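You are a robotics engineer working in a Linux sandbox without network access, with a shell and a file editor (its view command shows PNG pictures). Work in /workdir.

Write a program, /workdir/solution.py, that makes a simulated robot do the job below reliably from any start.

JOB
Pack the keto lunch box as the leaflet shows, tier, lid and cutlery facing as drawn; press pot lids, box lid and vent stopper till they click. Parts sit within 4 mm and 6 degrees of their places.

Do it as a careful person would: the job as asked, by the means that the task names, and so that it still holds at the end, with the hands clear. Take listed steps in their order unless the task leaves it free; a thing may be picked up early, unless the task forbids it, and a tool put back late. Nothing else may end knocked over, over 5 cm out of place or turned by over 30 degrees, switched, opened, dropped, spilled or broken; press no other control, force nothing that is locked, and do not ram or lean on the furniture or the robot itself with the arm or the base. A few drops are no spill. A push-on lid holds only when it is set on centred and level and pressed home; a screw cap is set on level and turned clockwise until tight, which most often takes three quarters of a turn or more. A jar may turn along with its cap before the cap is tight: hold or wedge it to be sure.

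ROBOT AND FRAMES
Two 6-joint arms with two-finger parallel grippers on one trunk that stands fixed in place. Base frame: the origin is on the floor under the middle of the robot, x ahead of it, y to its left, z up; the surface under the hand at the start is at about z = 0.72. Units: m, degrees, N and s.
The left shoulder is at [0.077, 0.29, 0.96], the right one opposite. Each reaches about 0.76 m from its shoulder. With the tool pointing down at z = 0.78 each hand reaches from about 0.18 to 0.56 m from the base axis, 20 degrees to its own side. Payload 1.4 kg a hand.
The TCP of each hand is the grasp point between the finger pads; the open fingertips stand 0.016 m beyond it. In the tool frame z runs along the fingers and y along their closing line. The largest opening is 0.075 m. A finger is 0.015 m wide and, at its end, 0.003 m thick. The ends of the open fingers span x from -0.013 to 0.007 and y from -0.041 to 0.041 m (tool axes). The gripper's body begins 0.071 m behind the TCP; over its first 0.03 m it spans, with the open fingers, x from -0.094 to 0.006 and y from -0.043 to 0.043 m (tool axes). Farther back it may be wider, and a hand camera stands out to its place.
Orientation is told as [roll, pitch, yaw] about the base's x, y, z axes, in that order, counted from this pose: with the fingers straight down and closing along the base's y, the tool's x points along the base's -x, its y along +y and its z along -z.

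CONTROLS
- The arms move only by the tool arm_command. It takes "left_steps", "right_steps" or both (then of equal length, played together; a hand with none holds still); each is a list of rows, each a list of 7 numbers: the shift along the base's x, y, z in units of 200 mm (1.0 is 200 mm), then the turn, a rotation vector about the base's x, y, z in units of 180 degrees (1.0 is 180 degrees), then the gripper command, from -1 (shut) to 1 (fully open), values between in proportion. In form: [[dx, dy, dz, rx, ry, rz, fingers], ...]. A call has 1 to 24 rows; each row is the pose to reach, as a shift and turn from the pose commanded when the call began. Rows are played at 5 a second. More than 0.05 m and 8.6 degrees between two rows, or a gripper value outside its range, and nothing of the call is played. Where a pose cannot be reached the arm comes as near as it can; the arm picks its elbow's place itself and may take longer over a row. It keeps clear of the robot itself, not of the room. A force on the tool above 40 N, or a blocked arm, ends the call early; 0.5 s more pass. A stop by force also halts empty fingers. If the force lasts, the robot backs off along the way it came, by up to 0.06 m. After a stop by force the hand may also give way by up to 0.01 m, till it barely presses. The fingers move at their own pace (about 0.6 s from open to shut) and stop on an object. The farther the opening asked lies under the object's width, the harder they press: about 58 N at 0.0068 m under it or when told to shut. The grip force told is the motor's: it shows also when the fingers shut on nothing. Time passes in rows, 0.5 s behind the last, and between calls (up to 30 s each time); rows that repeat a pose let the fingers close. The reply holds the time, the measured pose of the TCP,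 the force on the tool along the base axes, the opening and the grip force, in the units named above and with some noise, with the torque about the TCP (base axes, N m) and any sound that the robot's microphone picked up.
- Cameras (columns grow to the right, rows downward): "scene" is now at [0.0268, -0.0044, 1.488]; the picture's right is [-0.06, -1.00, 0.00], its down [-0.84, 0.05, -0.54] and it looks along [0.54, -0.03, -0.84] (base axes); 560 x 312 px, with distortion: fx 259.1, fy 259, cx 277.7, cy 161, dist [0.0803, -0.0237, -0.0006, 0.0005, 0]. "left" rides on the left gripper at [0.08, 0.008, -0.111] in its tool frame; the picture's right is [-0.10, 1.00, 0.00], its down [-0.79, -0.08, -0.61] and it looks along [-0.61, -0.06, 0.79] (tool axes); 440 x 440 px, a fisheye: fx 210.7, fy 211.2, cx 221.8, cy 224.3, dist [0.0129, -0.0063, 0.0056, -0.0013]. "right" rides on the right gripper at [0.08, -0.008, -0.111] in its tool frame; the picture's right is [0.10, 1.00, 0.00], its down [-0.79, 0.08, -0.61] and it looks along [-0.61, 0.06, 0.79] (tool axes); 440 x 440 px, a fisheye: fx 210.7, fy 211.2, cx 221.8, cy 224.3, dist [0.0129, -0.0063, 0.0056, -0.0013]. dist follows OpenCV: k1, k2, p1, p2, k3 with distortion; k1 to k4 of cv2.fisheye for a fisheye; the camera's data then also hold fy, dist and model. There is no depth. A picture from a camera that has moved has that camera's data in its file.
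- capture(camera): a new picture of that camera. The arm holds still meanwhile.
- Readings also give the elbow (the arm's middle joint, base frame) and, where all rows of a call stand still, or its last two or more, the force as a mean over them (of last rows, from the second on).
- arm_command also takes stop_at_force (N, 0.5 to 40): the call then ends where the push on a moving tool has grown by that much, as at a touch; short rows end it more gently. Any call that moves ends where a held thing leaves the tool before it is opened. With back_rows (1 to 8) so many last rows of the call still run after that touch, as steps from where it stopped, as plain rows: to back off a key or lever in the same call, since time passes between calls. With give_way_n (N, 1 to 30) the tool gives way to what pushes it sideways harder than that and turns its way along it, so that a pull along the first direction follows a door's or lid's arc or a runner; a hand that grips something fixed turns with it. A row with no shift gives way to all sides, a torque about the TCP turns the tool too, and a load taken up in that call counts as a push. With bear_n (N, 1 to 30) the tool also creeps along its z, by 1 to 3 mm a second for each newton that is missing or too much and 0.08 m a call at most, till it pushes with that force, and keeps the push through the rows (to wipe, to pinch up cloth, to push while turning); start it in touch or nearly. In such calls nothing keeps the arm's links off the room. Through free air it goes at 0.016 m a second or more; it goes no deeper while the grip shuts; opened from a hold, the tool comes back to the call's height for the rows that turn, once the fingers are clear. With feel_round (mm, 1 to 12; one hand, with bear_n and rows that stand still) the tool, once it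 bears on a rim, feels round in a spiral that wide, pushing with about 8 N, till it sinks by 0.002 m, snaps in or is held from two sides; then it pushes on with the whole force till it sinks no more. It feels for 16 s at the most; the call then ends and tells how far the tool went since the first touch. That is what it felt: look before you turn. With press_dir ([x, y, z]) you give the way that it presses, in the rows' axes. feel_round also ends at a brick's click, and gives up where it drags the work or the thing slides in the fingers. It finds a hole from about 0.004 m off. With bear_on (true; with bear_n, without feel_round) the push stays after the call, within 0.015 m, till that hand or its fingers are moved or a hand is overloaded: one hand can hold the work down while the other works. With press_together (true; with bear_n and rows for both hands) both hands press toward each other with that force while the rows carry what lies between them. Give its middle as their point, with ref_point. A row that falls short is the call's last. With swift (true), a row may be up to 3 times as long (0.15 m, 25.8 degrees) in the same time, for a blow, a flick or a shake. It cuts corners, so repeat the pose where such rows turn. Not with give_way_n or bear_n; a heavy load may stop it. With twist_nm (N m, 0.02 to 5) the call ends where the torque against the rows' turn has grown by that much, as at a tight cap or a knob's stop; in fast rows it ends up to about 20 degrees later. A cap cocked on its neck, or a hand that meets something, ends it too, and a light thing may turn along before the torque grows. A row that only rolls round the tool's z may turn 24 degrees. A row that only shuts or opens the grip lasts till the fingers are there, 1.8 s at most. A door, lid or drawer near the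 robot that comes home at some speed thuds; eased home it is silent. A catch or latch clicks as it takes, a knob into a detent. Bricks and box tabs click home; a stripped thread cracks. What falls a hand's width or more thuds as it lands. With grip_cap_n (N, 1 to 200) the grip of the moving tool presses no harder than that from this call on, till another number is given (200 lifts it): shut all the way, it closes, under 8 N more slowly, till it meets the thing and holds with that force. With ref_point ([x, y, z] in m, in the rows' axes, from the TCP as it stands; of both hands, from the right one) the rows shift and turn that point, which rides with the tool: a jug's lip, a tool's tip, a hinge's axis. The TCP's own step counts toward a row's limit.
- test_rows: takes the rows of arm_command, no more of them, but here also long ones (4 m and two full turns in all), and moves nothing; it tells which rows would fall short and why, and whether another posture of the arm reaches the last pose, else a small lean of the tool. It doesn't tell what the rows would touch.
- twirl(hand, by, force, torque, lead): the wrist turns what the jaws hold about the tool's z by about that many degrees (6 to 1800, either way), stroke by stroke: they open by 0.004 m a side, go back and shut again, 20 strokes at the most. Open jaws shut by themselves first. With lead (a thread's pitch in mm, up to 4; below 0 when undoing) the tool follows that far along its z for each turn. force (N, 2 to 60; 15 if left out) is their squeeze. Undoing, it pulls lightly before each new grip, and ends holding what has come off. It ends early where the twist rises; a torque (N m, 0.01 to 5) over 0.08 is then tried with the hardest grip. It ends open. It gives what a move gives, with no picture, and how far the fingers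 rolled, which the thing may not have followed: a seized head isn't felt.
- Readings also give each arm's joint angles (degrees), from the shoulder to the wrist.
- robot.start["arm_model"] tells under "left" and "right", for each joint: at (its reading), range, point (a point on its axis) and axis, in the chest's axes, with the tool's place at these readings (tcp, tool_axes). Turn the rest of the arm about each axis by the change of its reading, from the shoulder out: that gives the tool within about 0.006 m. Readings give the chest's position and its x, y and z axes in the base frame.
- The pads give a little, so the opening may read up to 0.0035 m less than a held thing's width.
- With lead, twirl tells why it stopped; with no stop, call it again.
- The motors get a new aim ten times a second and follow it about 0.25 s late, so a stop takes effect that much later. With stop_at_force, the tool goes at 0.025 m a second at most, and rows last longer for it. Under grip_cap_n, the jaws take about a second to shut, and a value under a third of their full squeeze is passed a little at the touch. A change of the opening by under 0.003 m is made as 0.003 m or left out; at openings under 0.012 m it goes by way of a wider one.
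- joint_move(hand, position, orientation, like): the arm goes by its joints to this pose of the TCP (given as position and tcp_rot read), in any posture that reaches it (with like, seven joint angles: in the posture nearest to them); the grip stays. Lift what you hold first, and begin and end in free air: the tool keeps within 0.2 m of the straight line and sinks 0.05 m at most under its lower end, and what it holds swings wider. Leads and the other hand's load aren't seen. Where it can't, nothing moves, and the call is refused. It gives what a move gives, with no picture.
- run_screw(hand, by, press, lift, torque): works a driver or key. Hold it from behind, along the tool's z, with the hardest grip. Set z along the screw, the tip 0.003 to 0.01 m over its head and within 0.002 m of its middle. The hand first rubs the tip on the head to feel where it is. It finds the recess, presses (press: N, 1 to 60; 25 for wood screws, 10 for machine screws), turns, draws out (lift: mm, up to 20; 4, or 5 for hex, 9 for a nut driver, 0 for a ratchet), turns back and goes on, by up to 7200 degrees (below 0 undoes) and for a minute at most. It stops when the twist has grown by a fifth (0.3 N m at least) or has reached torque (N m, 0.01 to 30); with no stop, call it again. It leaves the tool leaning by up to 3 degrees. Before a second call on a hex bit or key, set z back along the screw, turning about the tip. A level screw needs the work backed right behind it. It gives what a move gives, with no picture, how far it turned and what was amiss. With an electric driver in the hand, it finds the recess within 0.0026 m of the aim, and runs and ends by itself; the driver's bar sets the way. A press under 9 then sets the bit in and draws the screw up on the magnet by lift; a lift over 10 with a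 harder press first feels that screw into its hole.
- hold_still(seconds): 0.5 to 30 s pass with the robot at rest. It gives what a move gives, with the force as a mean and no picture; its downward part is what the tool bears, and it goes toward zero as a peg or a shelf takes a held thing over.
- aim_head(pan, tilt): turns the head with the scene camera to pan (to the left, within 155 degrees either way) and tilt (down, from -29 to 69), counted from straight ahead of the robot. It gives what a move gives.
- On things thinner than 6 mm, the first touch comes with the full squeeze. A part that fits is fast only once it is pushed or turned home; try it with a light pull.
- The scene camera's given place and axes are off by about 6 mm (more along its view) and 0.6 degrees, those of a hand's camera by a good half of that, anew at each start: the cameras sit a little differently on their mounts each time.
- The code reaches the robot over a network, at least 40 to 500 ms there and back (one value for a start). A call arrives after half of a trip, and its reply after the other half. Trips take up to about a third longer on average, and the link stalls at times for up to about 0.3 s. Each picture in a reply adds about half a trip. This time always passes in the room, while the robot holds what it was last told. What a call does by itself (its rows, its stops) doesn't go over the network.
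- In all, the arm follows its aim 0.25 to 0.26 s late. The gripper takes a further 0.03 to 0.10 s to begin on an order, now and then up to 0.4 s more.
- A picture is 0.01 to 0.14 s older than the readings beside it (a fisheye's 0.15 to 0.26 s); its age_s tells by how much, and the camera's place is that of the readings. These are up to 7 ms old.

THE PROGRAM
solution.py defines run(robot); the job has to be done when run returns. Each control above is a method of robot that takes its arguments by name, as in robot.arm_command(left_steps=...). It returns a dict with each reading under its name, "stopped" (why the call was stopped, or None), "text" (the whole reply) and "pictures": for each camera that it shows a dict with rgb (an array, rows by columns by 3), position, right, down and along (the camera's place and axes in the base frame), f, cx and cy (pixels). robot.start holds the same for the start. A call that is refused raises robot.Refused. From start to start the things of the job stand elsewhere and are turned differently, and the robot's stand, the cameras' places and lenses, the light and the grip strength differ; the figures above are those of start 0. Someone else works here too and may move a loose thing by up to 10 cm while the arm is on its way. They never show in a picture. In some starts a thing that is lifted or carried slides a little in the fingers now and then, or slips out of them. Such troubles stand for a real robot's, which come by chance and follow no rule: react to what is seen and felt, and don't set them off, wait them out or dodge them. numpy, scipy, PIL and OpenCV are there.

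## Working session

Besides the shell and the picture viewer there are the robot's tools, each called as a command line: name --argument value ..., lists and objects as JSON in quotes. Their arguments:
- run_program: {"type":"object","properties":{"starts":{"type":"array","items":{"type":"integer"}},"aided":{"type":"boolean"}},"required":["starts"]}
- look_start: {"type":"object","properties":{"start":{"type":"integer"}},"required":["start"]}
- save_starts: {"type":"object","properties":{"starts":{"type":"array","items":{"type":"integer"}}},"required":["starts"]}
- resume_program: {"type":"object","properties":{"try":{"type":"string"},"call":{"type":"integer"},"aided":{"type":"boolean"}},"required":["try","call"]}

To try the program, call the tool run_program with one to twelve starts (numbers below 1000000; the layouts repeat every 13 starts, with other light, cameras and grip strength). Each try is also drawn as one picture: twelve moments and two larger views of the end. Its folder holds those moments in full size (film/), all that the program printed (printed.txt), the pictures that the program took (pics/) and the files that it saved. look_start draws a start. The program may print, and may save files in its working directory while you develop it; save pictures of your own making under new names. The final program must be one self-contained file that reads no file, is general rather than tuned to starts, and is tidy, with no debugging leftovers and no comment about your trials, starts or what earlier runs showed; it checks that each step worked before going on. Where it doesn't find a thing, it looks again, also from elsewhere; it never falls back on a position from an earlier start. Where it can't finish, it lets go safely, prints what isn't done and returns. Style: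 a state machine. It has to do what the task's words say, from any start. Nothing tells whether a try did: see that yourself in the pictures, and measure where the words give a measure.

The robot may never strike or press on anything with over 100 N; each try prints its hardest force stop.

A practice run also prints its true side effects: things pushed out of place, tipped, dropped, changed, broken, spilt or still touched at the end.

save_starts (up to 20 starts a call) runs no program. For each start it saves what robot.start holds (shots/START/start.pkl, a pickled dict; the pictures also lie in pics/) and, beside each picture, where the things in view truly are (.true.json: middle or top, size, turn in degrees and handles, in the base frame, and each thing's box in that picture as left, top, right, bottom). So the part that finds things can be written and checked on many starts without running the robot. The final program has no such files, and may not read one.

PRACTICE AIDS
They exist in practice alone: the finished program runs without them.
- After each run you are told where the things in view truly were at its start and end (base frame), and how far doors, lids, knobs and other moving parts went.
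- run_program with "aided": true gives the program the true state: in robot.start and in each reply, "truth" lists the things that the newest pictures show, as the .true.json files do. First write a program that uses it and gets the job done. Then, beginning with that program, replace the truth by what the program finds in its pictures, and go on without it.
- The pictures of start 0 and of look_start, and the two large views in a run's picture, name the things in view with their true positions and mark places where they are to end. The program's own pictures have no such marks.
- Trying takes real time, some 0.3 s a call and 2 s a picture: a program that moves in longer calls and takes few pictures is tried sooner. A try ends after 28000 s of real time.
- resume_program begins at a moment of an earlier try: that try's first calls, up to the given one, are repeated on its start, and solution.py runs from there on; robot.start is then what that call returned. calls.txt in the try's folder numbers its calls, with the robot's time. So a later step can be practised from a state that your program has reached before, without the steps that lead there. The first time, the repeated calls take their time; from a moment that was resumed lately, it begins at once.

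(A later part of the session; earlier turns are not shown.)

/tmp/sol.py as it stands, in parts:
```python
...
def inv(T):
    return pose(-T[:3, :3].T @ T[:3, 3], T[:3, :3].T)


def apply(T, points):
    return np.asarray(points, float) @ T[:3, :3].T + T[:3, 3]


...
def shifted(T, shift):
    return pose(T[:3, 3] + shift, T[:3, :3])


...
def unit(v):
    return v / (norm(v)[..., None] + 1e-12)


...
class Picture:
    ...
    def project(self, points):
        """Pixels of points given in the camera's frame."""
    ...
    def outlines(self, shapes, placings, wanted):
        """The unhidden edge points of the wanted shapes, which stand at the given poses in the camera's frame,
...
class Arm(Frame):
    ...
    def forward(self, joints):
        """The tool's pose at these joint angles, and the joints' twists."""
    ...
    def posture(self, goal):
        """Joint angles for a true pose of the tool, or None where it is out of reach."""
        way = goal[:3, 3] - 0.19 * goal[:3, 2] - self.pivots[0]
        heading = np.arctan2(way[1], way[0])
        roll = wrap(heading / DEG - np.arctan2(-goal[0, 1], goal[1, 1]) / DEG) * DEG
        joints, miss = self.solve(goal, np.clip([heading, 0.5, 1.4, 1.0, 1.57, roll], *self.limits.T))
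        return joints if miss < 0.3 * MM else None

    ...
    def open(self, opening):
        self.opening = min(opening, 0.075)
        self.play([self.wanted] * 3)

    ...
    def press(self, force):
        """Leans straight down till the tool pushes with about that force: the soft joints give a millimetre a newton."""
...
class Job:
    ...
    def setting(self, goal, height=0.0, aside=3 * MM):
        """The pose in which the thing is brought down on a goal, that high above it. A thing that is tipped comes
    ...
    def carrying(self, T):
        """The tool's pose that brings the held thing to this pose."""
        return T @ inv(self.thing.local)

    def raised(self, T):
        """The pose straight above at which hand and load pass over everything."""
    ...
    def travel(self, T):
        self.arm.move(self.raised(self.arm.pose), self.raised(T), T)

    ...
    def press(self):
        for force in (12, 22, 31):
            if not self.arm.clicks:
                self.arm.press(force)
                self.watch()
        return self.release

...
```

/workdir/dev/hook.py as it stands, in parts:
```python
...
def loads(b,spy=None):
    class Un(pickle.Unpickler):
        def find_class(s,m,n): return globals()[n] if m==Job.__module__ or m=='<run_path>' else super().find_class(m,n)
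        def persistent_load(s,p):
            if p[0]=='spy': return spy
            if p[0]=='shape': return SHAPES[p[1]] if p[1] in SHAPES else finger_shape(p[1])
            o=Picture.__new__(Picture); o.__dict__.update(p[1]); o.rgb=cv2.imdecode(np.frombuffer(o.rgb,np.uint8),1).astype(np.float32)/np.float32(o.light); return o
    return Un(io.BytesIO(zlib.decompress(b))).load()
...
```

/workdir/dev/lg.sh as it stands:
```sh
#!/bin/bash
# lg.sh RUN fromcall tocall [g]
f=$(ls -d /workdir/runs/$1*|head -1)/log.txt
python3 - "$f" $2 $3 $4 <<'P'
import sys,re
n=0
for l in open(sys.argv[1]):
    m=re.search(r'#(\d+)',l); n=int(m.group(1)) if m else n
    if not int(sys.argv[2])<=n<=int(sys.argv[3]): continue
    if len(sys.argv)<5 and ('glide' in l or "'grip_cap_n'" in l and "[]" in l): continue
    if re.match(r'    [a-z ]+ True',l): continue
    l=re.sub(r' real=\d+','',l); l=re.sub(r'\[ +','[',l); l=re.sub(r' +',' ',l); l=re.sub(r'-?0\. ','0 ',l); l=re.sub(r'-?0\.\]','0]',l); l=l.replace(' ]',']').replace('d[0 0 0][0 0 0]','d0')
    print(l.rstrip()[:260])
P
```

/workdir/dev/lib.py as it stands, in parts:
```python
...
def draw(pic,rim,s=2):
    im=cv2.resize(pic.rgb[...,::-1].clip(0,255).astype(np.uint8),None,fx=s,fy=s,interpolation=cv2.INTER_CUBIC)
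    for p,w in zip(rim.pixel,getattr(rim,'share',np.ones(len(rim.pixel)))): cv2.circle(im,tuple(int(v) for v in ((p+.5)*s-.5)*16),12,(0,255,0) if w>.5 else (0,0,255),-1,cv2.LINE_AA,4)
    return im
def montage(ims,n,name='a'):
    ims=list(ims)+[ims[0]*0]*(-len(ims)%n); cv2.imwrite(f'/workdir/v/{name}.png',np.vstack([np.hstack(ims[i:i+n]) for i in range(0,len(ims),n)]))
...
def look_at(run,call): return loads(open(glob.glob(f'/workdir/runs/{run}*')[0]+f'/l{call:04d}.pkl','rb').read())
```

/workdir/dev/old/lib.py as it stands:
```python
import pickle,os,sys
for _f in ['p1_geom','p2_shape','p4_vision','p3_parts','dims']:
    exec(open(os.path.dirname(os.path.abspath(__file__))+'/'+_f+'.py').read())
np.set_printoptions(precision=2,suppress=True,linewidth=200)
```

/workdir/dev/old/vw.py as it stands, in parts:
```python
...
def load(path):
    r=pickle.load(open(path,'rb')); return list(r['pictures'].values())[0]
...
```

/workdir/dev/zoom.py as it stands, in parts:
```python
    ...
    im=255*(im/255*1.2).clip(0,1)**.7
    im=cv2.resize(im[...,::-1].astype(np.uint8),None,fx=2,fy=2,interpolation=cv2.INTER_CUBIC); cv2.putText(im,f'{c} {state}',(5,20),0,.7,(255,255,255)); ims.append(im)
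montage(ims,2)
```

View /workdir/v/a.png

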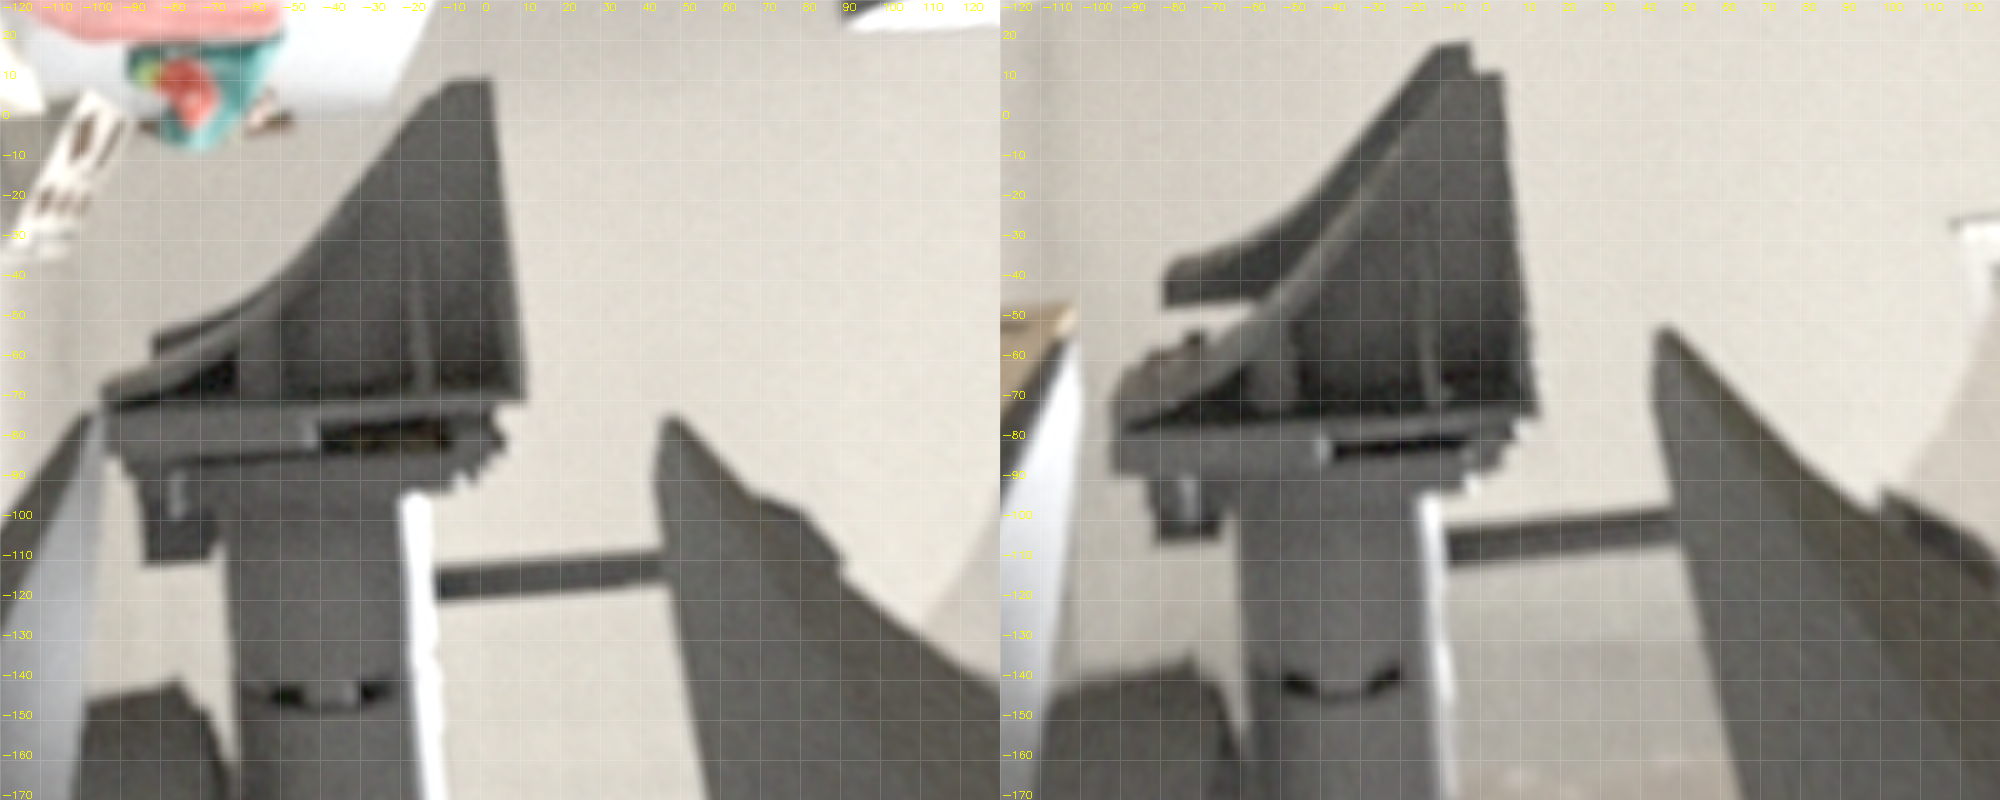

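```bash
cd /workdir/dev && cat > crop.py <<'E'
from lib import *
# crop.py RUN half calls... : crop round the step's thing with the fitted outlines
run=sys.argv[1]; h=int(sys.argv[2]); ims=[]; s=max(1,int(240/h))
for c in sys.argv[3:]:
    J,state,truth=look_at(run,int(c)); b=J.bench; t=J.thing; T=[x for x in b.known if x.known]
    shapes=[x.shape for x in T+b.fingers]; pl=[inv(b.camera.pose)@x.pose for x in T+b.fingers]
    rim=b.picture.outlines(shapes,pl,range(len(T))); p=b.picture.project(apply(inv(b.camera.pose)@t.pose,t.shape.middle)).astype(int).clip(h,439-h)
    b.picture.rgb=255*(b.picture.rgb/255*1.25).clip(0,1)**.7
    im=draw(b.picture,rim,s)[(p[1]-h)*s:(p[1]+h)*s,(p[0]-h)*s:(p[0]+h)*s].copy(); cv2.putText(im,f'{c} {state}',(5,20),0,.7,(255,255,255)); ims.append(im)
montage(ims,min(4,len(ims)))
E
python3 crop.py 018_start2 60 107 109 112 115 123 141 143 146 148 157 99 127; ./lg.sh 018_start2 105 118 g | grep -v look; ./lg.sh 018_start2 139 148 g | grep -v look
```

```text
 glide #105 miss [1.2 -0.3 0][0 -0.2 -0.1] bias [-0.5 -0.2 -0.1][0.2 0.1 0] F [-1.3, 1.2, 0.8]
align 9 pot lid #105 t=328
 glide #106 miss [-0.7 -0.6 -0.3][0 0 -0.1] bias [0.1 -0.4 -0.1][0.2 0 -0.1] F [1.5, 0.0, 0.2]
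lower 9 pot lid #107 t=334
 glide #108 miss [0.1 0.1 -3.7][-0.1 -0.1 0.4] bias [-0.2 -0.7 -0.3][0.2 0 -0.1] F [-1.6, 0.0, 5.1]
press 9 pot lid #109 t=340
 #113 {} ['heard: snap'] w 0.0477 g 22.4 F [-7.6, -2.2, 16.7]
release 9 pot lid #118 t=374
 glide #140 miss [0.5 0.6 0.2][0.1 -0.1 0.2] bias [0.6 -0.5 -0.1][0 -0.1 0.1] F [-0.5, 0.3, -0.4]
lower 10 pot lid #141 t=442
 glide #142 miss [-0.9 -1.2 -6.9][-0.6 -0.2 0.2] bias [0.9 -0.2 0][0.1 -0.2 0.2] F [-1.9, 0.9, 5.7]
press 10 pot lid #143 t=448
```

View /workdir/v/a.png

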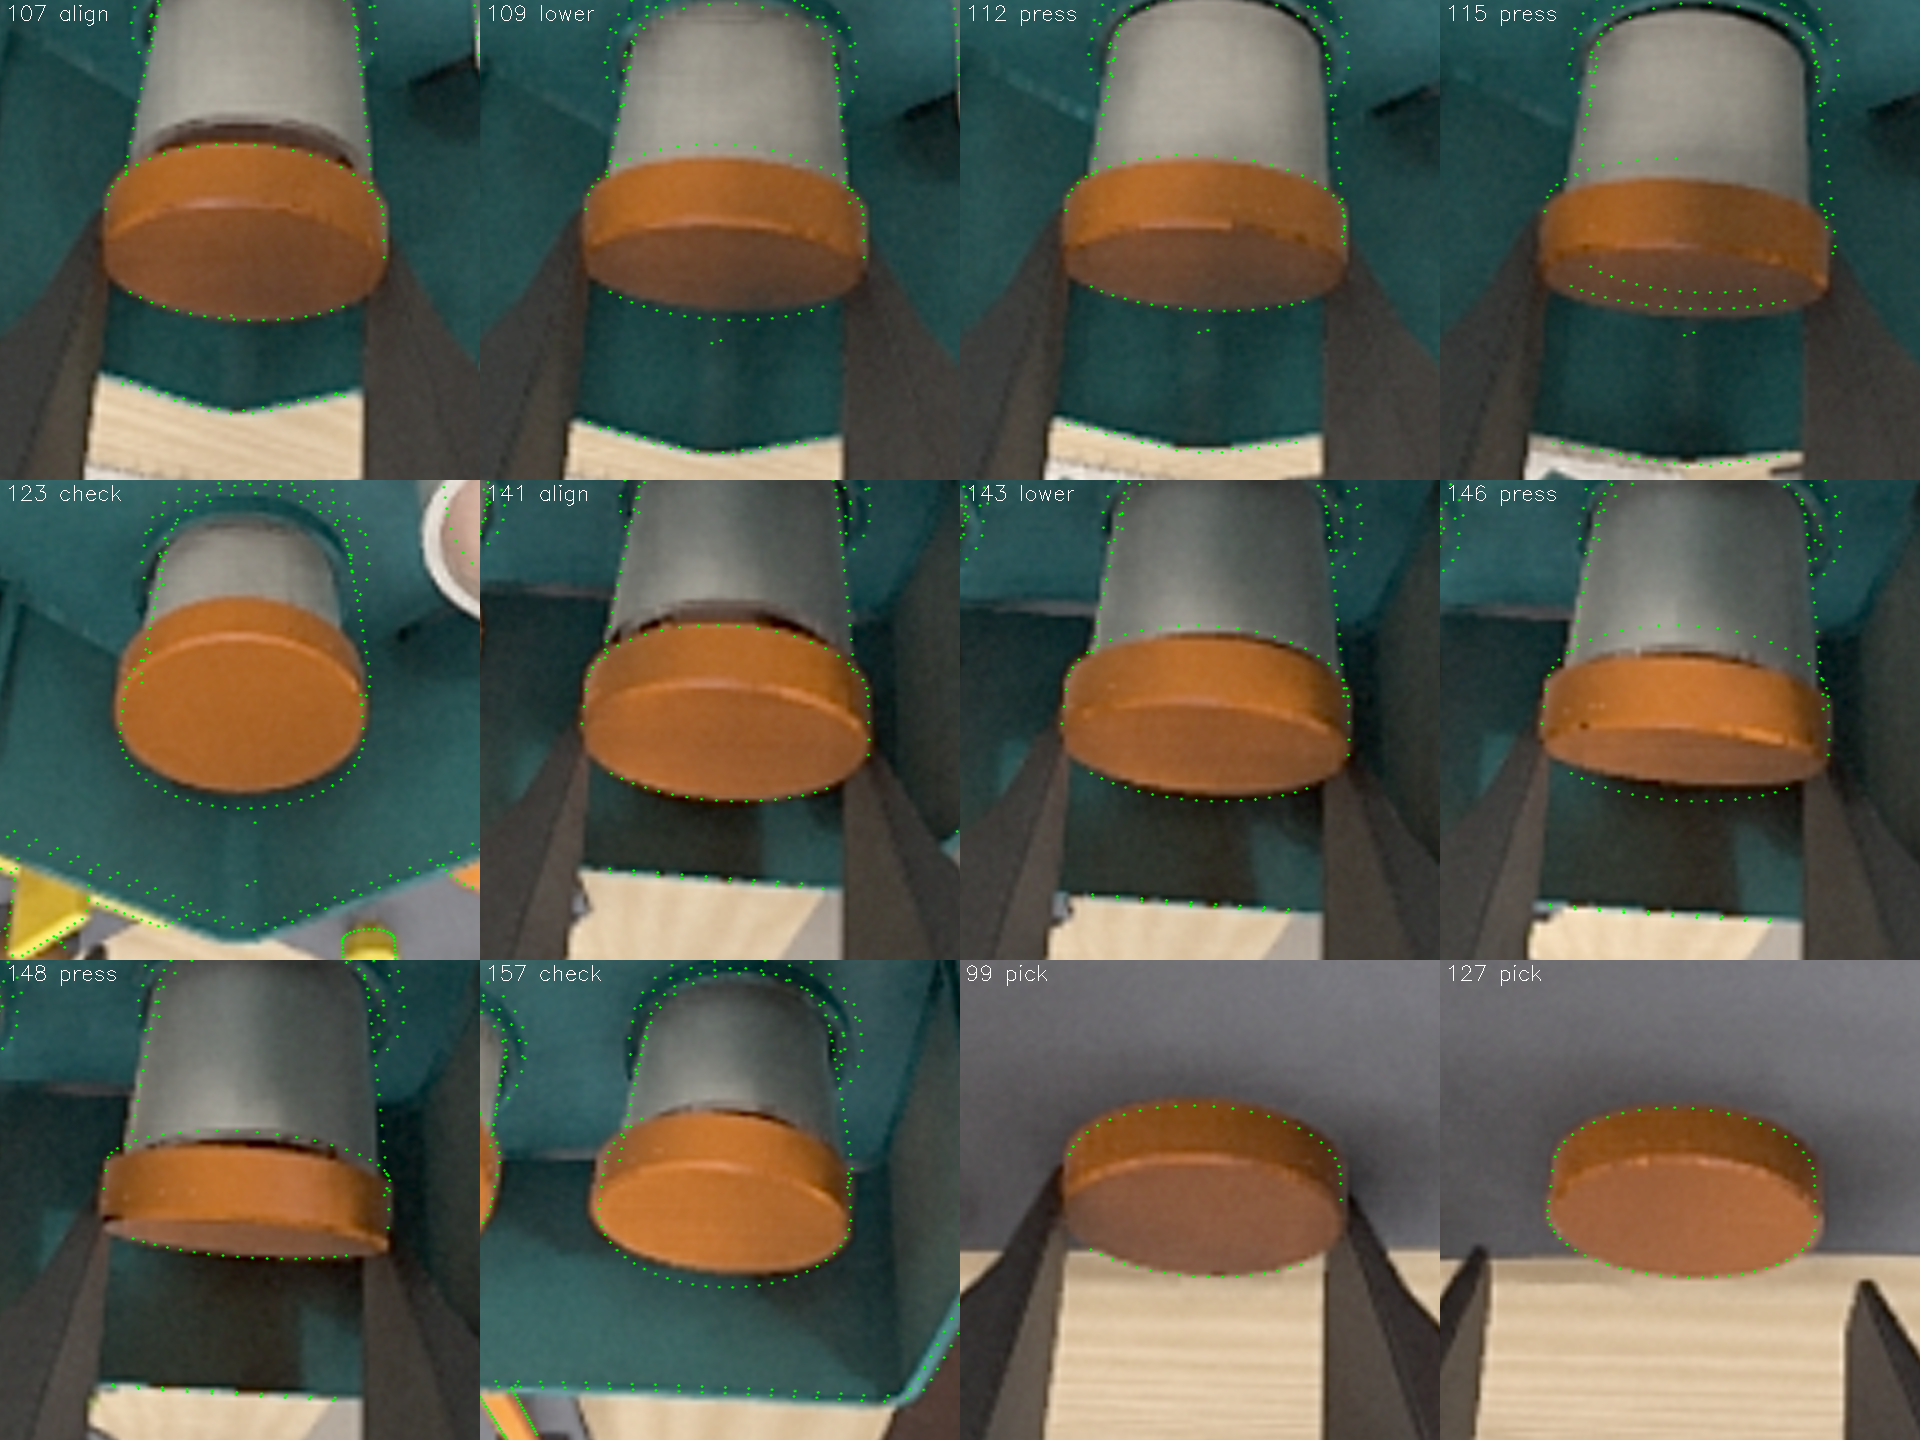

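```bash
cd /workdir/dev && cat > t16.py <<'E'
from lib import *
S={}; D=[]
for d in sorted(glob.glob('/workdir/runs/018_*')+glob.glob('/workdir/runs/014_*')):
    for f in sorted(glob.glob(d+'/l*.pkl')):
        J,state,truth=loads(open(f,'rb').read())
        for t in truth: S.setdefault(t['name'],t)
for k,v in S.items(): print(k,{a:b for a,b in v.items() if a in('size','foot_top_z','centre')})
print(v)
E
python3 t16.py; cat ba.py
```

```text
upper tier {'centre': [0.549, 0.213, 0.752], 'size': [0.246, 0.156, 0.048], 'foot_top_z': [0.728, 0.776]}
dip pot {'centre': [0.56, -0.394, 0.748], 'size': [0.044, 0.044, 0.04], 'foot_top_z': [0.728, 0.768]}
hard boiled egg {'centre': [0.56, -0.242, 0.758], 'size': [0.043, 0.043, 0.056], 'foot_top_z': [0.73, 0.786]}
waxed cheese round {'centre': [0.637, -0.242, 0.737], 'size': [0.044, 0.044, 0.019], 'foot_top_z': [0.728, 0.747]}
almond cup {'centre': [0.475, -0.56, 0.742], 'size': [0.052, 0.052, 0.028], 'foot_top_z': [0.728, 0.756]}
lunch fork {'centre': [0.388, 0.028, 0.739], 'size': [0.13, 0.024, 0.008], 'foot_top_z': [0.735, 0.743]}
lunch spoon {'centre': [0.388, -0.128, 0.739], 'size': [0.13, 0.029, 0.008], 'foot_top_z': [0.735, 0.743]}
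divider {'centre': [0.446, 0.002, 0.758], 'size': [0.148, 0.003, 0.06], 'foot_top_z': [0.728, 0.788]}
ice pack {'centre': [0.475, -0.442, 0.737], 'size': [0.05, 0.135, 0.018], 'foot_top_z': [0.728, 0.746]}
egg cradle {'centre': [0.474, -0.28, 0.752], 'size': [0.066, 0.136, 0.048], 'foot_top_z': [0.728, 0.776]}
olive cup {'centre': [0.555, -0.56, 0.742], 'size': [0.052, 0.052, 0.028], 'foot_top_z': [0.728, 0.756]}
blueberry cup {'centre': [0.635, -0.56, 0.742], 'size': [0.052, 0.052, 0.028], 'foot_top_z': [0.728, 0.756]}
{'name': 'blueberry cup', 'centre': [0.635, -0.56, 0.742], 'size': [0.052, 0.052, 0.028], 'yaw': -90.0, 'tilt': 0, 'foot_top_z': [0.728, 0.756]}
from lib import *
def lens(pic,d,k):
    pic.focal=np.array([d['f'],d['fy']])*(1+k[0]); pic.centre=np.array([d['cx'],d['cy']])+k[1:3]; pic.dist=np.array(d['dist'],float); pic.dist[0]+=k[3]
def objsig(nm):
    if nm in('box','lid','pot lid','stopper'): return [.02,.02,1e-5,1e-4,1e-4,.03]
    if nm=='divider': return [.002,.002,2e-4,.1,1e-3,.01]
    if nm=='tier': return [3e-4,3e-4,1e-5,1e-4,1e-4,.005]
    return [3e-4,3e-4,1e-5 if nm!='egg' else 3e-4,1e-4,1e-4,.002]
def ba(views,worlds,D,fixed,sched,dsig=2.0):
    keys=[k for k in D if k not in fixed]; ix={}; n=0; LENS={}; F=[finger_shape(s) for s in(-1,1)]
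    def alloc(k,m):
        nonlocal n; ix[k]=np.arange(n,n+m); n+=m
    alloc('D',len(keys))
    for r,O in worlds.items(): alloc(('w',r),6*len(O))
    for v in views:
        if (v['i'],v['cam']) not in ix: alloc((v['i'],v['cam']),4); LENS[v['i'],v['cam']]=np.zeros(4)
    for i in range(len(views)): alloc(i,6)
    O0={r:[T.copy() for _,T in O] for r,O in worlds.items()}
    for reach,sigs in sched:
        S=build_shapes(SimpleNamespace(**D)); dS={}
        for j,k in enumerate(keys):
            S2=build_shapes(SimpleNamespace(**dict(D,**{k:D[k]+1e-3})))
            for nm in S:
                a,b=S[nm],S2[nm]
                if a.edges.shape==b.edges.shape and a.rounds.shape==b.rounds.shape and not(np.array_equal(a.edges,b.edges) and np.array_equal(a.rounds,b.rounds)): dS.setdefault(nm,[]).append((j,b))
        data=[]
        for vi,v in enumerate(views):
            pic,C,O=v['pic'],v['C'],worlds[v['i']]; k=LENS[v['i'],v['cam']]; lens(pic,v['p'],k)
            rel=[inv(C)@T for _,T in O]; rim=pic.outlines([S[m] for m,_ in O]+F,rel+v['fingers'],range(len(O))); N=len(rim.owner)
            place,score=pic.edges_near(rim.pixel,rim.normal,rim.colour,rim.inner,reach)
            AD=np.zeros((N,len(keys))); AO=np.zeros((N,6*len(O))); AC=np.zeros((N,6)); Pc=np.zeros((N,3))
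            for i,(nm,T) in enumerate(O):
                m=rim.owner==i
                if not m.any(): continue
                AO[m,6*i:6*i+6]=rim.gain[m]; AC[m]=-rim.gain[m]@adjoint(inv(rel[i])); eye=inv(rel[i])[:3,3]; P=S[nm].contour(eye)[0][rim.number[m]]; Pc[m]=apply(rel[i],P)
                for j,b in dS.get(nm,[]): AD[m,j]+=np.clip(dot(b.contour(eye)[0][rim.number[m]]-P,rim.gain[m,:3])*1e3,-5,5)
            AL=[]
            for j in range(4):
                lens(pic,v['p'],k+np.eye(4)[j]*1e-4); AL.append(dot(pic.project(Pc)-rim.pixel,rim.normal)*1e4)
            lens(pic,v['p'],k)
            A=np.c_[AD,AO,np.array(AL).T,AC]; cols=np.r_[ix['D'],ix['w',v['i']],ix[v['i'],v['cam']],ix[vi]]
            data.append((A.astype(np.float32),cols,place,score,np.clip(0.16/norm(Pc),0,1)**3)); v['rim']=rim
        P=np.zeros(n); x0=np.zeros(n); P[ix['D']]=1/dsig**2
        for r,O in worlds.items():
            P[ix['w',r]]=np.concatenate([1/np.array(objsig(nm))**2 for nm,_ in O]); x0[ix['w',r]]=np.concatenate([untwist(inv(T)@U) for (_,T),U in zip(O,O0[r])])
        for k in LENS: P[ix[k]]=1/np.array([.01,2,2,.01])**2; x0[ix[k]]=-LENS[k]
        for i in range(len(views)): P[ix[i]]=[1/.005**2]*3+[1/.03**2]*3
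        x=np.zeros(n)
        for sig in sigs:
            H=np.diag(P); b=P*x0; tot=[0,0,0]
            for v,(A,cols,place,score,near) in zip(views,data):
                pr=A@x[cols]; e=score*np.exp(-.5*((place-pr[:,None])/sig)**2); w=e.sum(1)/(e.sum(1)+.08); m=dot(e,place)/(e.sum(1)+1e-9); v['rim'].share=w; v['rim'].res=m-pr
                tot=np.add(tot,[w.sum(),(w*(m-pr)**2).sum(),len(w)])
                Aw=A*(0.3*w*near/sig**2)[:,None].astype(np.float32); H[np.ix_(cols,cols)]+=A.T@Aw; b[cols]+=Aw.T@m
            x=np.linalg.solve(H,b)
        print('reach',reach,'inl %.2f rms %.2f'%(tot[0]/tot[2],(tot[1]/tot[0])**.5),flush=True)
        for j,k in enumerate(keys): D[k]+=x[j]
        for r,O in worlds.items():
            for i,(nm,T) in enumerate(O): O[i]=(nm,T@twist(x[ix['w',r]][6*i:6*i+6]))
        for k in LENS: LENS[k]=LENS[k]+x[ix[k]]
        for i,v in enumerate(views): v['C']=v['C']@twist(x[ix[i]])
    sd=np.sqrt(np.diag(np.linalg.inv(H)))
    print(' '.join(f'{k}={D[k]:.1f}'+(f'({sd[j]:.1f})' if sd[j]>.15 else '') for j,k in enumerate(keys)))
    for k,v in LENS.items(): print(k,v*[100,1,1,100],end='; ')
    return LENS
if __name__=='__main__':
    V=load_views(); V=[v for k,v in enumerate(V) if not v['run'].startswith('008') or k%2==0]
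    worlds={i:[(n,T) for n,T in true_world(i) if 'tray' not in n] for i in {v['i'] for v in V}}
    D={k:float(v) for k,v in DIMS.items()}
    L=ba(V,worlds,D,['tx','ty'],[(5,(2,1.5,1.5)),(4,(1.5,1.2,1,1)),(4,(1.2,1,.8,.8)),(4,(1,.8,.7,.7))])
    for v in V: v['rel']=[inv(v['C'])@T for _,T in worlds[v['i']]]; del v['pic']
    pickle.dump((V,worlds,D,L),open('ba2.pkl','wb'))
```

```bash
cd /workdir/dev && python3 - <<'E'
from lib import *
for s in (0,3):
    D=pickle.load(open(f'/workdir/runs/017_start{s}/press.pkl','rb'))[:6]
    for r in D: print(np.degrees(r[:6]),r[6:12],r[18:24])
    print('K',[round(-np.polyfit(D[1:5,j],D[1:5,6+j],1)[0],1) for j in (1,2,3)])
E
cd ..; dev/lg.sh 018_start3 106 140; dev/lg.sh 018_start4 66 145
```

```text
[-0.05  0.19 -0.29  0.12 -0.1  -0.05] [ 0.15  0.42  0.95  0.52 -0.07 -0.02] [ 0.   -0.22 -0.11  0.04  0.   -0.  ]
[-0.09  0.37 -0.08  0.01  0.03 -0.29] [ 0.17  0.1   0.28  0.22 -0.11  0.05] [ 0.   -0.22 -0.09  0.04  0.    0.  ]
[-0.1   1.87  0.82 -3.1   0.06 -0.3 ] [ 0.08 -2.75 -1.74  0.15 -0.01  0.01] [ 0.   -0.22 -0.09  0.05  0.    0.  ]
[ 0.1   3.69  1.23 -5.73  0.12 -0.21] [ 0.1  -4.79 -2.47  0.63  0.03  0.07] [ 0.   -0.22 -0.09  0.05  0.    0.  ]
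[-0.16  5.23  1.92 -8.66 -0.05 -0.36] [ 0.01 -6.73 -2.29  1.75  0.01  0.08] [ 0.   -0.22 -0.09  0.05  0.    0.  ]
[-0.03  0.94  0.34 -1.06 -0.18 -0.23] [-0.13 -1.43 -1.01 -0.06  0.01  0.05] [ 0.   -0.22 -0.09  0.04  0.01 -0.  ]
K [np.float64(78.4), np.float64(77.4), np.float64(10.1)]
[ 0.08  0.11 -0.08  0.07  0.11  0.08] [ 0.11 -0.14 -0.53 -0.34 -0.08  0.01] [ 0.   -0.22 -0.11  0.04  0.    0.  ]
[ 0.09  0.3  -0.19  0.08  0.12 -0.01] [ 0.1  -0.09 -0.23 -0.13 -0.08  0.03] [ 0.   -0.22 -0.09  0.04  0.    0.  ]
[ 0.02  1.84  0.51 -2.74 -0.04  0.02] [-0.12 -2.4  -1.4   0.09  0.12 -0.05] [ 0.   -0.22 -0.09  0.05  0.   -0.  ]
[-0.08  3.49  1.08 -5.45 -0.19 -0.18] [ 0.27 -4.41 -1.67  0.92 -0.15  0.12] [ 0.   -0.22 -0.09  0.05  0.01 -0.  ]
[ 0.04  5.1   1.69 -8.38 -0.26 -0.16] [-0.26 -6.53 -1.79  1.8   0.29 -0.02] [ 0.   -0.22 -0.08  0.05  0.01 -0.  ]
[ 0.05  0.75  0.11 -1.36  0.05  0.15] [-0.1  -1.   -0.36  0.17  0.08 -0.05] [ 0.   -0.22 -0.09  0.05  0.    0.  ]
K [np.float64(76.1), np.float64(46.4), np.float64(13.5)]
 look #106 cam[-0.4 0.2 -0.3] | box 148 0.65 d0 | egg 14 0.77 d[0 0 0.1][0 0 0] | err[17.6 -10.1 -0.3] tilt 0.7/1 | off[0.3 -0.3 0.7][-0.2 -0.5 -0.5] Fz 3.2 w 41.8
release 6 egg #106 t=328
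check 6 egg #110 t=338
 look #111 cam[0.5 0.8 -0.3] | box 160 0.54 d0 | egg 20 0.62 d[-0.8 0.5 0.3][-0.1 -0.1 0] | err[16.1 -10.2 1.4] tilt 0.4/2 | off[0.2 0.2 0.3][-0.1 -0.1 -0.6] Fz -1.0 w 49.8
 truth [0.286, -0.367, 0.753] [0.724, 0.782] 169.0 2
 truth [0.356, -0.367, 0.753] [0.722, 0.785] -98.0 10
next_step 11 egg #111 t=338
plan 11 divider #111 t=338
 grasp right lean 5 yaw 90 -> -0 [460.7 -4.3 779.8] [338.3 -337.6 777.8]
approach 11 divider #111 t=338
 look #113 cam[-0.1 0.2 0] | divider 114 0.82 d0 | err[15.7 -7.6 -0.9] tilt 2.6/3
pick 11 divider #113 t=344
 look #115 cam[-1.1 0.8 -0.3] | divider 114 0.74 d[0.1 0 0][0 0 0] | err[15.7 -7.6 -0.9] tilt 2.6/3
 look #119 cam[-0.1 0.1 0] | err[15.3 -7.3 -2.3] tilt 1.8/3
carry 11 divider #120 t=370
 look #122 cam[-0.2 0.2 -0.1] | divider 56 0.91 d[0 0 -0.1][0 0 0] | err[15.7 -7.1 -1.8] tilt 1.0/2 | off[112.8 326.8 84.2][-1.2 0.1 90.5] Fz -3.0 w 2.2
 look #124 cam[-0.3 0.7 -0.2] | box 196 0.61 d0 | divider 57 0.91 d0 | err[18.6 -8.7 -1.6] tilt 0.8/1 | off[-0.9 3.1 92.2][0.4 0.5 0.9] Fz 0.0 w 2.2
align 11 divider #125 t=383
 look #127 cam[0.2 0.2 -0.2] | box 193 0.56 d0 | divider 57 0.91 d0 | err[19. -9. -1.6] tilt 0.3/1 | off[-0.2 0.7 73.2][0.1 0 0.2] Fz 0.2 w 2.2
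lower 11 divider #127 t=389
 look #132 cam[-0.1 0.4 -0.7] | box 152 0.47 d0 | divider 18 0.92 d0 | err[18.8 -8.8 -1.8] tilt 0.3/1 | off[1. 0.9 -2.][0 0 0.1] Fz 1.7 w 2.2
release 11 divider #132 t=412
check 11 divider #136 t=422
 look #137 cam[0.4 1. -0.3] | box 184 0.51 d0 | divider 115 0.86 d[8.4 0.2 9.1][1.6 5.8 -0.1] | err[30.1 -10 10.1] tilt 6.3/0 | off[9.3 0.6 9.1][1.6 5.8 -0.1] Fz -3.7 w 16.2
 truth [0.319, -0.328, 0.754] [0.724, 0.784] 179.0 0
next_step 21 divider #137 t=422
finish 21 divider #137 t=422
align 11 divider #66 t=227
 look #68 cam[0.3 -0.2 -0.2] | box 150 0.78 d[0 0 0.1][0 0 0] | divider 56 0.91 d0 | err[-4. -4.7 3.6] tilt 0.1/2 | off[0.5 -0.3 73.6][-0.1 -0.2 0] Fz 0.0 w 2.3
lower 11 divider #68 t=233
 look #73 cam[-0.5 0.5 -0.7] | box 114 0.74 d[-0.1 0.2 -0.2][0 0 0] | divider 41 0.88 d0 | err[-3.7 -3.8 1.7] tilt 0.0/2 | off[-0.1 0.5 2.9][0 -0.2 0] Fz 3.3 w 2.3
release 11 divider #73 t=255
check 11 divider #77 t=264
 look #78 cam[0.5 0.3 -0.2] | box 170 0.79 d[0 0.1 0][0.1 -0.1 0] | divider 72 0.81 d[-0.2 0.3 0][0 -0.5 0.2] | err[-5.8 -4.2 1.7] tilt 0.3/0 | off[-1.1 0 0][0 -0.5 0] Fz -2.1 w 16.3
 truth [0.336, -0.335, 0.754] [0.724, 0.784] 180.0 0
next_step 12 divider #78 t=264
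plan 12 divider #78 t=264
 grasp right lean 9 yaw 91 -> -0 [481.7 3.7 778.6] [332.7 -418.6 778.5]
approach 12 divider #78 t=264
 look #80 cam[0.7 -0.6 1.] | divider 114 0.83 d[-0.1 0.3 0][0.4 0 0] | err[-1.1 -0.8 -1.8] tilt 7.8/3
pick 12 divider #80 t=271
 look #82 cam[-0.2 1.1 0.7] | divider 114 0.66 d[-0.1 0.3 0][0.4 0 0] | err[-1.2 -0.9 -1.8] tilt 7.4/3
 look #85 cam[-0.7 0 0.2] | err[-3. -0.9 -1.7] tilt 7.0/6
carry 12 divider #86 t=290
 look #88 cam[-1.2 0.1 -0.2] | divider 56 0.92 d0 | err[-2.8 -0.7 -0.3] tilt 6.1/5 | off[141.8 411.8 83.7][-5.6 -4.1 90.1] Fz -1.5 w 2.3
 look #90 cam[0.1 0.7 0] | box 181 0.79 d[0.1 0 0][0 0 0] | divider 56 0.92 d0 | err[-2.5 -5.2 -0.1] tilt 1.2/1 | off[0.2 0.3 87.8][-0.6 0.8 0.8] Fz -0.3 w 2.3
align 12 divider #91 t=302
 look #93 cam[-0.1 0.1 0] | box 179 0.75 d[0.1 0 0.1][0 0 0] | divider 56 0.92 d0 | err[-2.9 -4.6 -0.9] tilt 0.4/1 | off[-0.8 0.2 72.9][0 0.2 0] Fz -1.5 w 2.3
lower 12 divider #93 t=308
 look #98 cam[-0.6 0.8 -0.4] | box 151 0.63 d0 | divider 19 0.92 d0 | err[-2.9 -5.1 -0.4] tilt 0.6/0 | off[0.8 -0.5 -1.6][-0.4 -0.5 0] Fz 0.0 w 2.3
release 12 divider #98 t=330
check 12 divider #102 t=339
 look #103 cam[-0.5 -0.8 0.1] | box 182 0.71 d0 | divider 57 0.69 d[-0.4 0.1 -0.1][0 -0.1 0] | err[-3.5 -5. 2.2] tilt 0.1/0 | off[0 -0.1 -0.1][0 -0.1 0] Fz -2.2 w 16.0
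 truth [0.335, -0.414, 0.754] [0.724, 0.784] 180.0 0
next_step 13 divider #103 t=339
plan 13 tier #103 t=339
 grasp left lean 12 yaw -5 -> -90 [532.3 135.7 760.1] [233.6 40.1 752.2]
approach 13 tier #104 t=346
 look #106 cam[-0.6 -0.6 0.3] | tier 252 0.91 d[0.1 0 0][0 0 0] | err[-3.7 0.8 -0.5] tilt 0.2/0
pick 13 tier #106 t=350
 look #108 cam[0.2 -1.6 -0.2] | tier 266 0.86 d0 | err[-3.7 0.7 -0.5] tilt 0.1/0
 look #113 cam[0 0 -0.1] | err[-3.6 0.5 -0.2] tilt 0.1/0
carry 13 tier #114 t=380
 look #116 cam[0.5 0.1 -0.2] | tier 212 0.84 d0 | err[-3.3 0.5 0.1] tilt 2.3/2 | off[-171.6 220.8 83.7][-1.6 1.9 85.1] Fz -3.6 w 2.7
 look #118 cam[0.4 0.3 -0.2] | tier 215 0.84 d0 | err[-2.8 -0.2 6.6] tilt 1.5/1 | off[-6.2 -1.1 87.2][-0.9 1.2 0.6] Fz -1.5 w 2.7
align 13 tier #120 t=398
 look #124 cam[-0.3 -0.8 0.6] | tier 212 0.83 d0 | err[-4.2 -1.4 2.2] tilt 2.5/5 | off[3.5 8.8 20.8][2.5 -0.3 -0.1] Fz 4.5 w 2.7
 look #128 cam[0.3 -1.1 0.8] | tier 210 0.81 d0 | err[-4.1 -1.6 0.5] tilt 0.8/5 | off[3.7 12.2 18.1][0.8 -0.3 -0.3] Fz 8.2 w 3.4
 look #132 cam[0 -0.1 0.2] | tier 206 0.85 d[-1.2 1.9 1.][4. -0.4 1.] | err[-4.8 -0.5 0] tilt 4.9/6 | off[0.8 18.2 17.7][4.8 -0.7 1.] Fz 7.5 w 3.4
 look #136 cam[0.3 -0.7 0.5] | tier 205 0.84 d[-0.1 0 0][0 0 0] | err[-5. 0 -1.9] tilt 1.6/4 | off[3.2 19.6 17.7][1.5 -0.5 -0.1] Fz 9.4 w 4.2
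lower 13 tier #136 t=465
 look #138 cam[-0.5 -0.3 0.3] | tier 200 0.84 d[-0.6 3.5 10.7][7.2 -0.4 0.6] | err[-5. 1. -0.1] tilt 8.5/10 | off[4.2 22.4 13.8][8.5 -0.7 0.4] Fz 13.0 w 6.8
release 13 tier #138 t=470
recover 13 tier #138 t=470
finish 13 tier #138 t=470
```

```bash
cd /workdir/dev && cat > t17.py <<'E'
from lib import *
J,state,truth=look_at('018_start5',49); a=J.arm
hover=J.raised(J.carrying(J.setting(J.goal))); print(hover[:3,3], np.degrees(a.wanted), np.degrees(a.limits).T)
for T in (J.raised(a.pose),J.raised(hover)):
    print(T[:3,3],[None if (q:=a.posture(shifted(T,f*unit((a.pivots[0]-T[:3,3])*[1,1,0])))) is None else np.degrees(q).round().tolist() for f in (0,.008,.016,.04)])
a.play=lambda path,**k:[print(np.degrees(q).round(),a.forward(q)[0][:3,3]) for q in path[::3]]
J.travel(hover)
E
python3 t17.py
```

```text
[0.23 0.04 0.84] [18.62 58.06 48.   53.15 98.03 24.  ] [[-141.  -81.   42.  -81.    9. -111.]
 [ 166.  111.  168.   81.  171.  111.]]
[0.58 0.14 0.85] [[18.0, 59.0, 45.0, 57.0, 98.0, 24.0], [19.0, 56.0, 51.0, 55.0, 98.0, 24.0], [19.0, 53.0, 56.0, 52.0, 98.0, 24.0], [19.0, 46.0, 68.0, 47.0, 98.0, 24.0]]
[0.23 0.04 0.84] [[53.0, 6.0, 130.0, 23.0, 75.0, -32.0], [53.0, 5.0, 132.0, 23.0, 75.0, -32.0], [53.0, 3.0, 134.0, 23.0, 75.0, -32.0], [53.0, -2.0, 139.0, 23.0, 75.0, -32.0]]
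[18. 59. 45. 57. 98. 24.] [0.57 0.13 0.85]
[ 21.  57.  49.  57. 102.  38.] [0.56 0.12 0.85]
[ 23.  55.  52.  59. 106.  52.] [0.54 0.11 0.85]
[ 25.  54.  53.  64. 109.  68.] [0.52 0.1  0.85]
[ 28.  54.  53.  70. 111.  85.] [0.51 0.09 0.85]
[ 30.  55.  52.  77. 111. 104.] [0.49 0.08 0.85]
[ 32.  55.  52.  81. 109. 111.] [0.46 0.06 0.85]
[ 34.  53.  56.  81. 106. 111.] [0.44 0.05 0.85]
[ 34.  50.  63.  81. 101. 111.] [0.41 0.05 0.85]
[ 33.  45.  71.  81.  95. 111.] [0.37 0.06 0.85]
[ 31.  38.  82.  81.  86. 111.] [0.34 0.07 0.87]
[ 28.  30.  95.  75.  78. 111.] [0.31 0.08 0.88]
[ 23.  21. 110.  68.  73. 111.] [0.29 0.1  0.88]
[ 16.  10. 125.  60.  68. 111.] [0.26 0.14 0.88]
[  6.  -2. 139.  57.  66. 111.] [0.23 0.17 0.88]
[ -5. -15. 151.  58.  66. 111.] [0.2  0.21 0.88]
[-24. -34. 157.  67.  70. 111.] [0.18 0.25 0.88]
[-43. -53. 164.  75.  75. 111.] [0.15 0.27 0.86]
[-59. -66. 164.  81.  80. 110.] [0.14 0.31 0.86]
[-72. -68. 151.  81.  87. 108.] [0.14 0.37 0.93]
[-84. -71. 138.  81.  93. 105.] [0.11 0.41 1.  ]
[-96. -73. 125.  81.  99. 103.] [0.06 0.41 1.08]
[-109.  -76.  112.   81.  105.  101.] [0.03 0.38 1.15]
[-121.  -78.   99.   81.  111.   98.] [0.02 0.32 1.22]
[-134.  -80.   86.   81.  118.   96.] [0.06 0.25 1.27]
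[-134.  -81.   73.   81.  125.  100.] [0.09 0.18 1.31]
[-127.  -81.   60.   81.  133.  108.] [0.11 0.09 1.33]
[-124.  -81.   60.   81.  142.  111.] [0.09 0.07 1.33]
[-127.  -81.   70.   81.  147.  111.] [0.07 0.1  1.31]
[-135.  -81.   80.   81.  149.  111.] [0.06 0.13 1.29]
[-116.  -72.   85.   75.  141.   96.] [-0.02  0.24  1.3 ]
[-96. -63.  91.  69. 133.  81.] [-0.03  0.36  1.29]
[-77. -54.  96.  63. 126.  67.] [0.03 0.46 1.26]
[-57. -45. 101.  57. 118.  52.] [0.13 0.5  1.22]
[-38. -36. 106.  51. 110.  37.] [0.25 0.49 1.16]
[-18. -27. 111.  45. 103.  22.] [0.34 0.41 1.09]
[  1. -18. 116.  39.  95.   8.] [0.38 0.3  1.03]
[ 21.  -9. 122.  33.  87.  -7.] [0.36 0.18 0.96]
[ 40.   0. 127.  27.  80. -22.] [0.3  0.08 0.89]
[ 53.   6. 130.  23.  75. -32.] [0.23 0.04 0.85]
```

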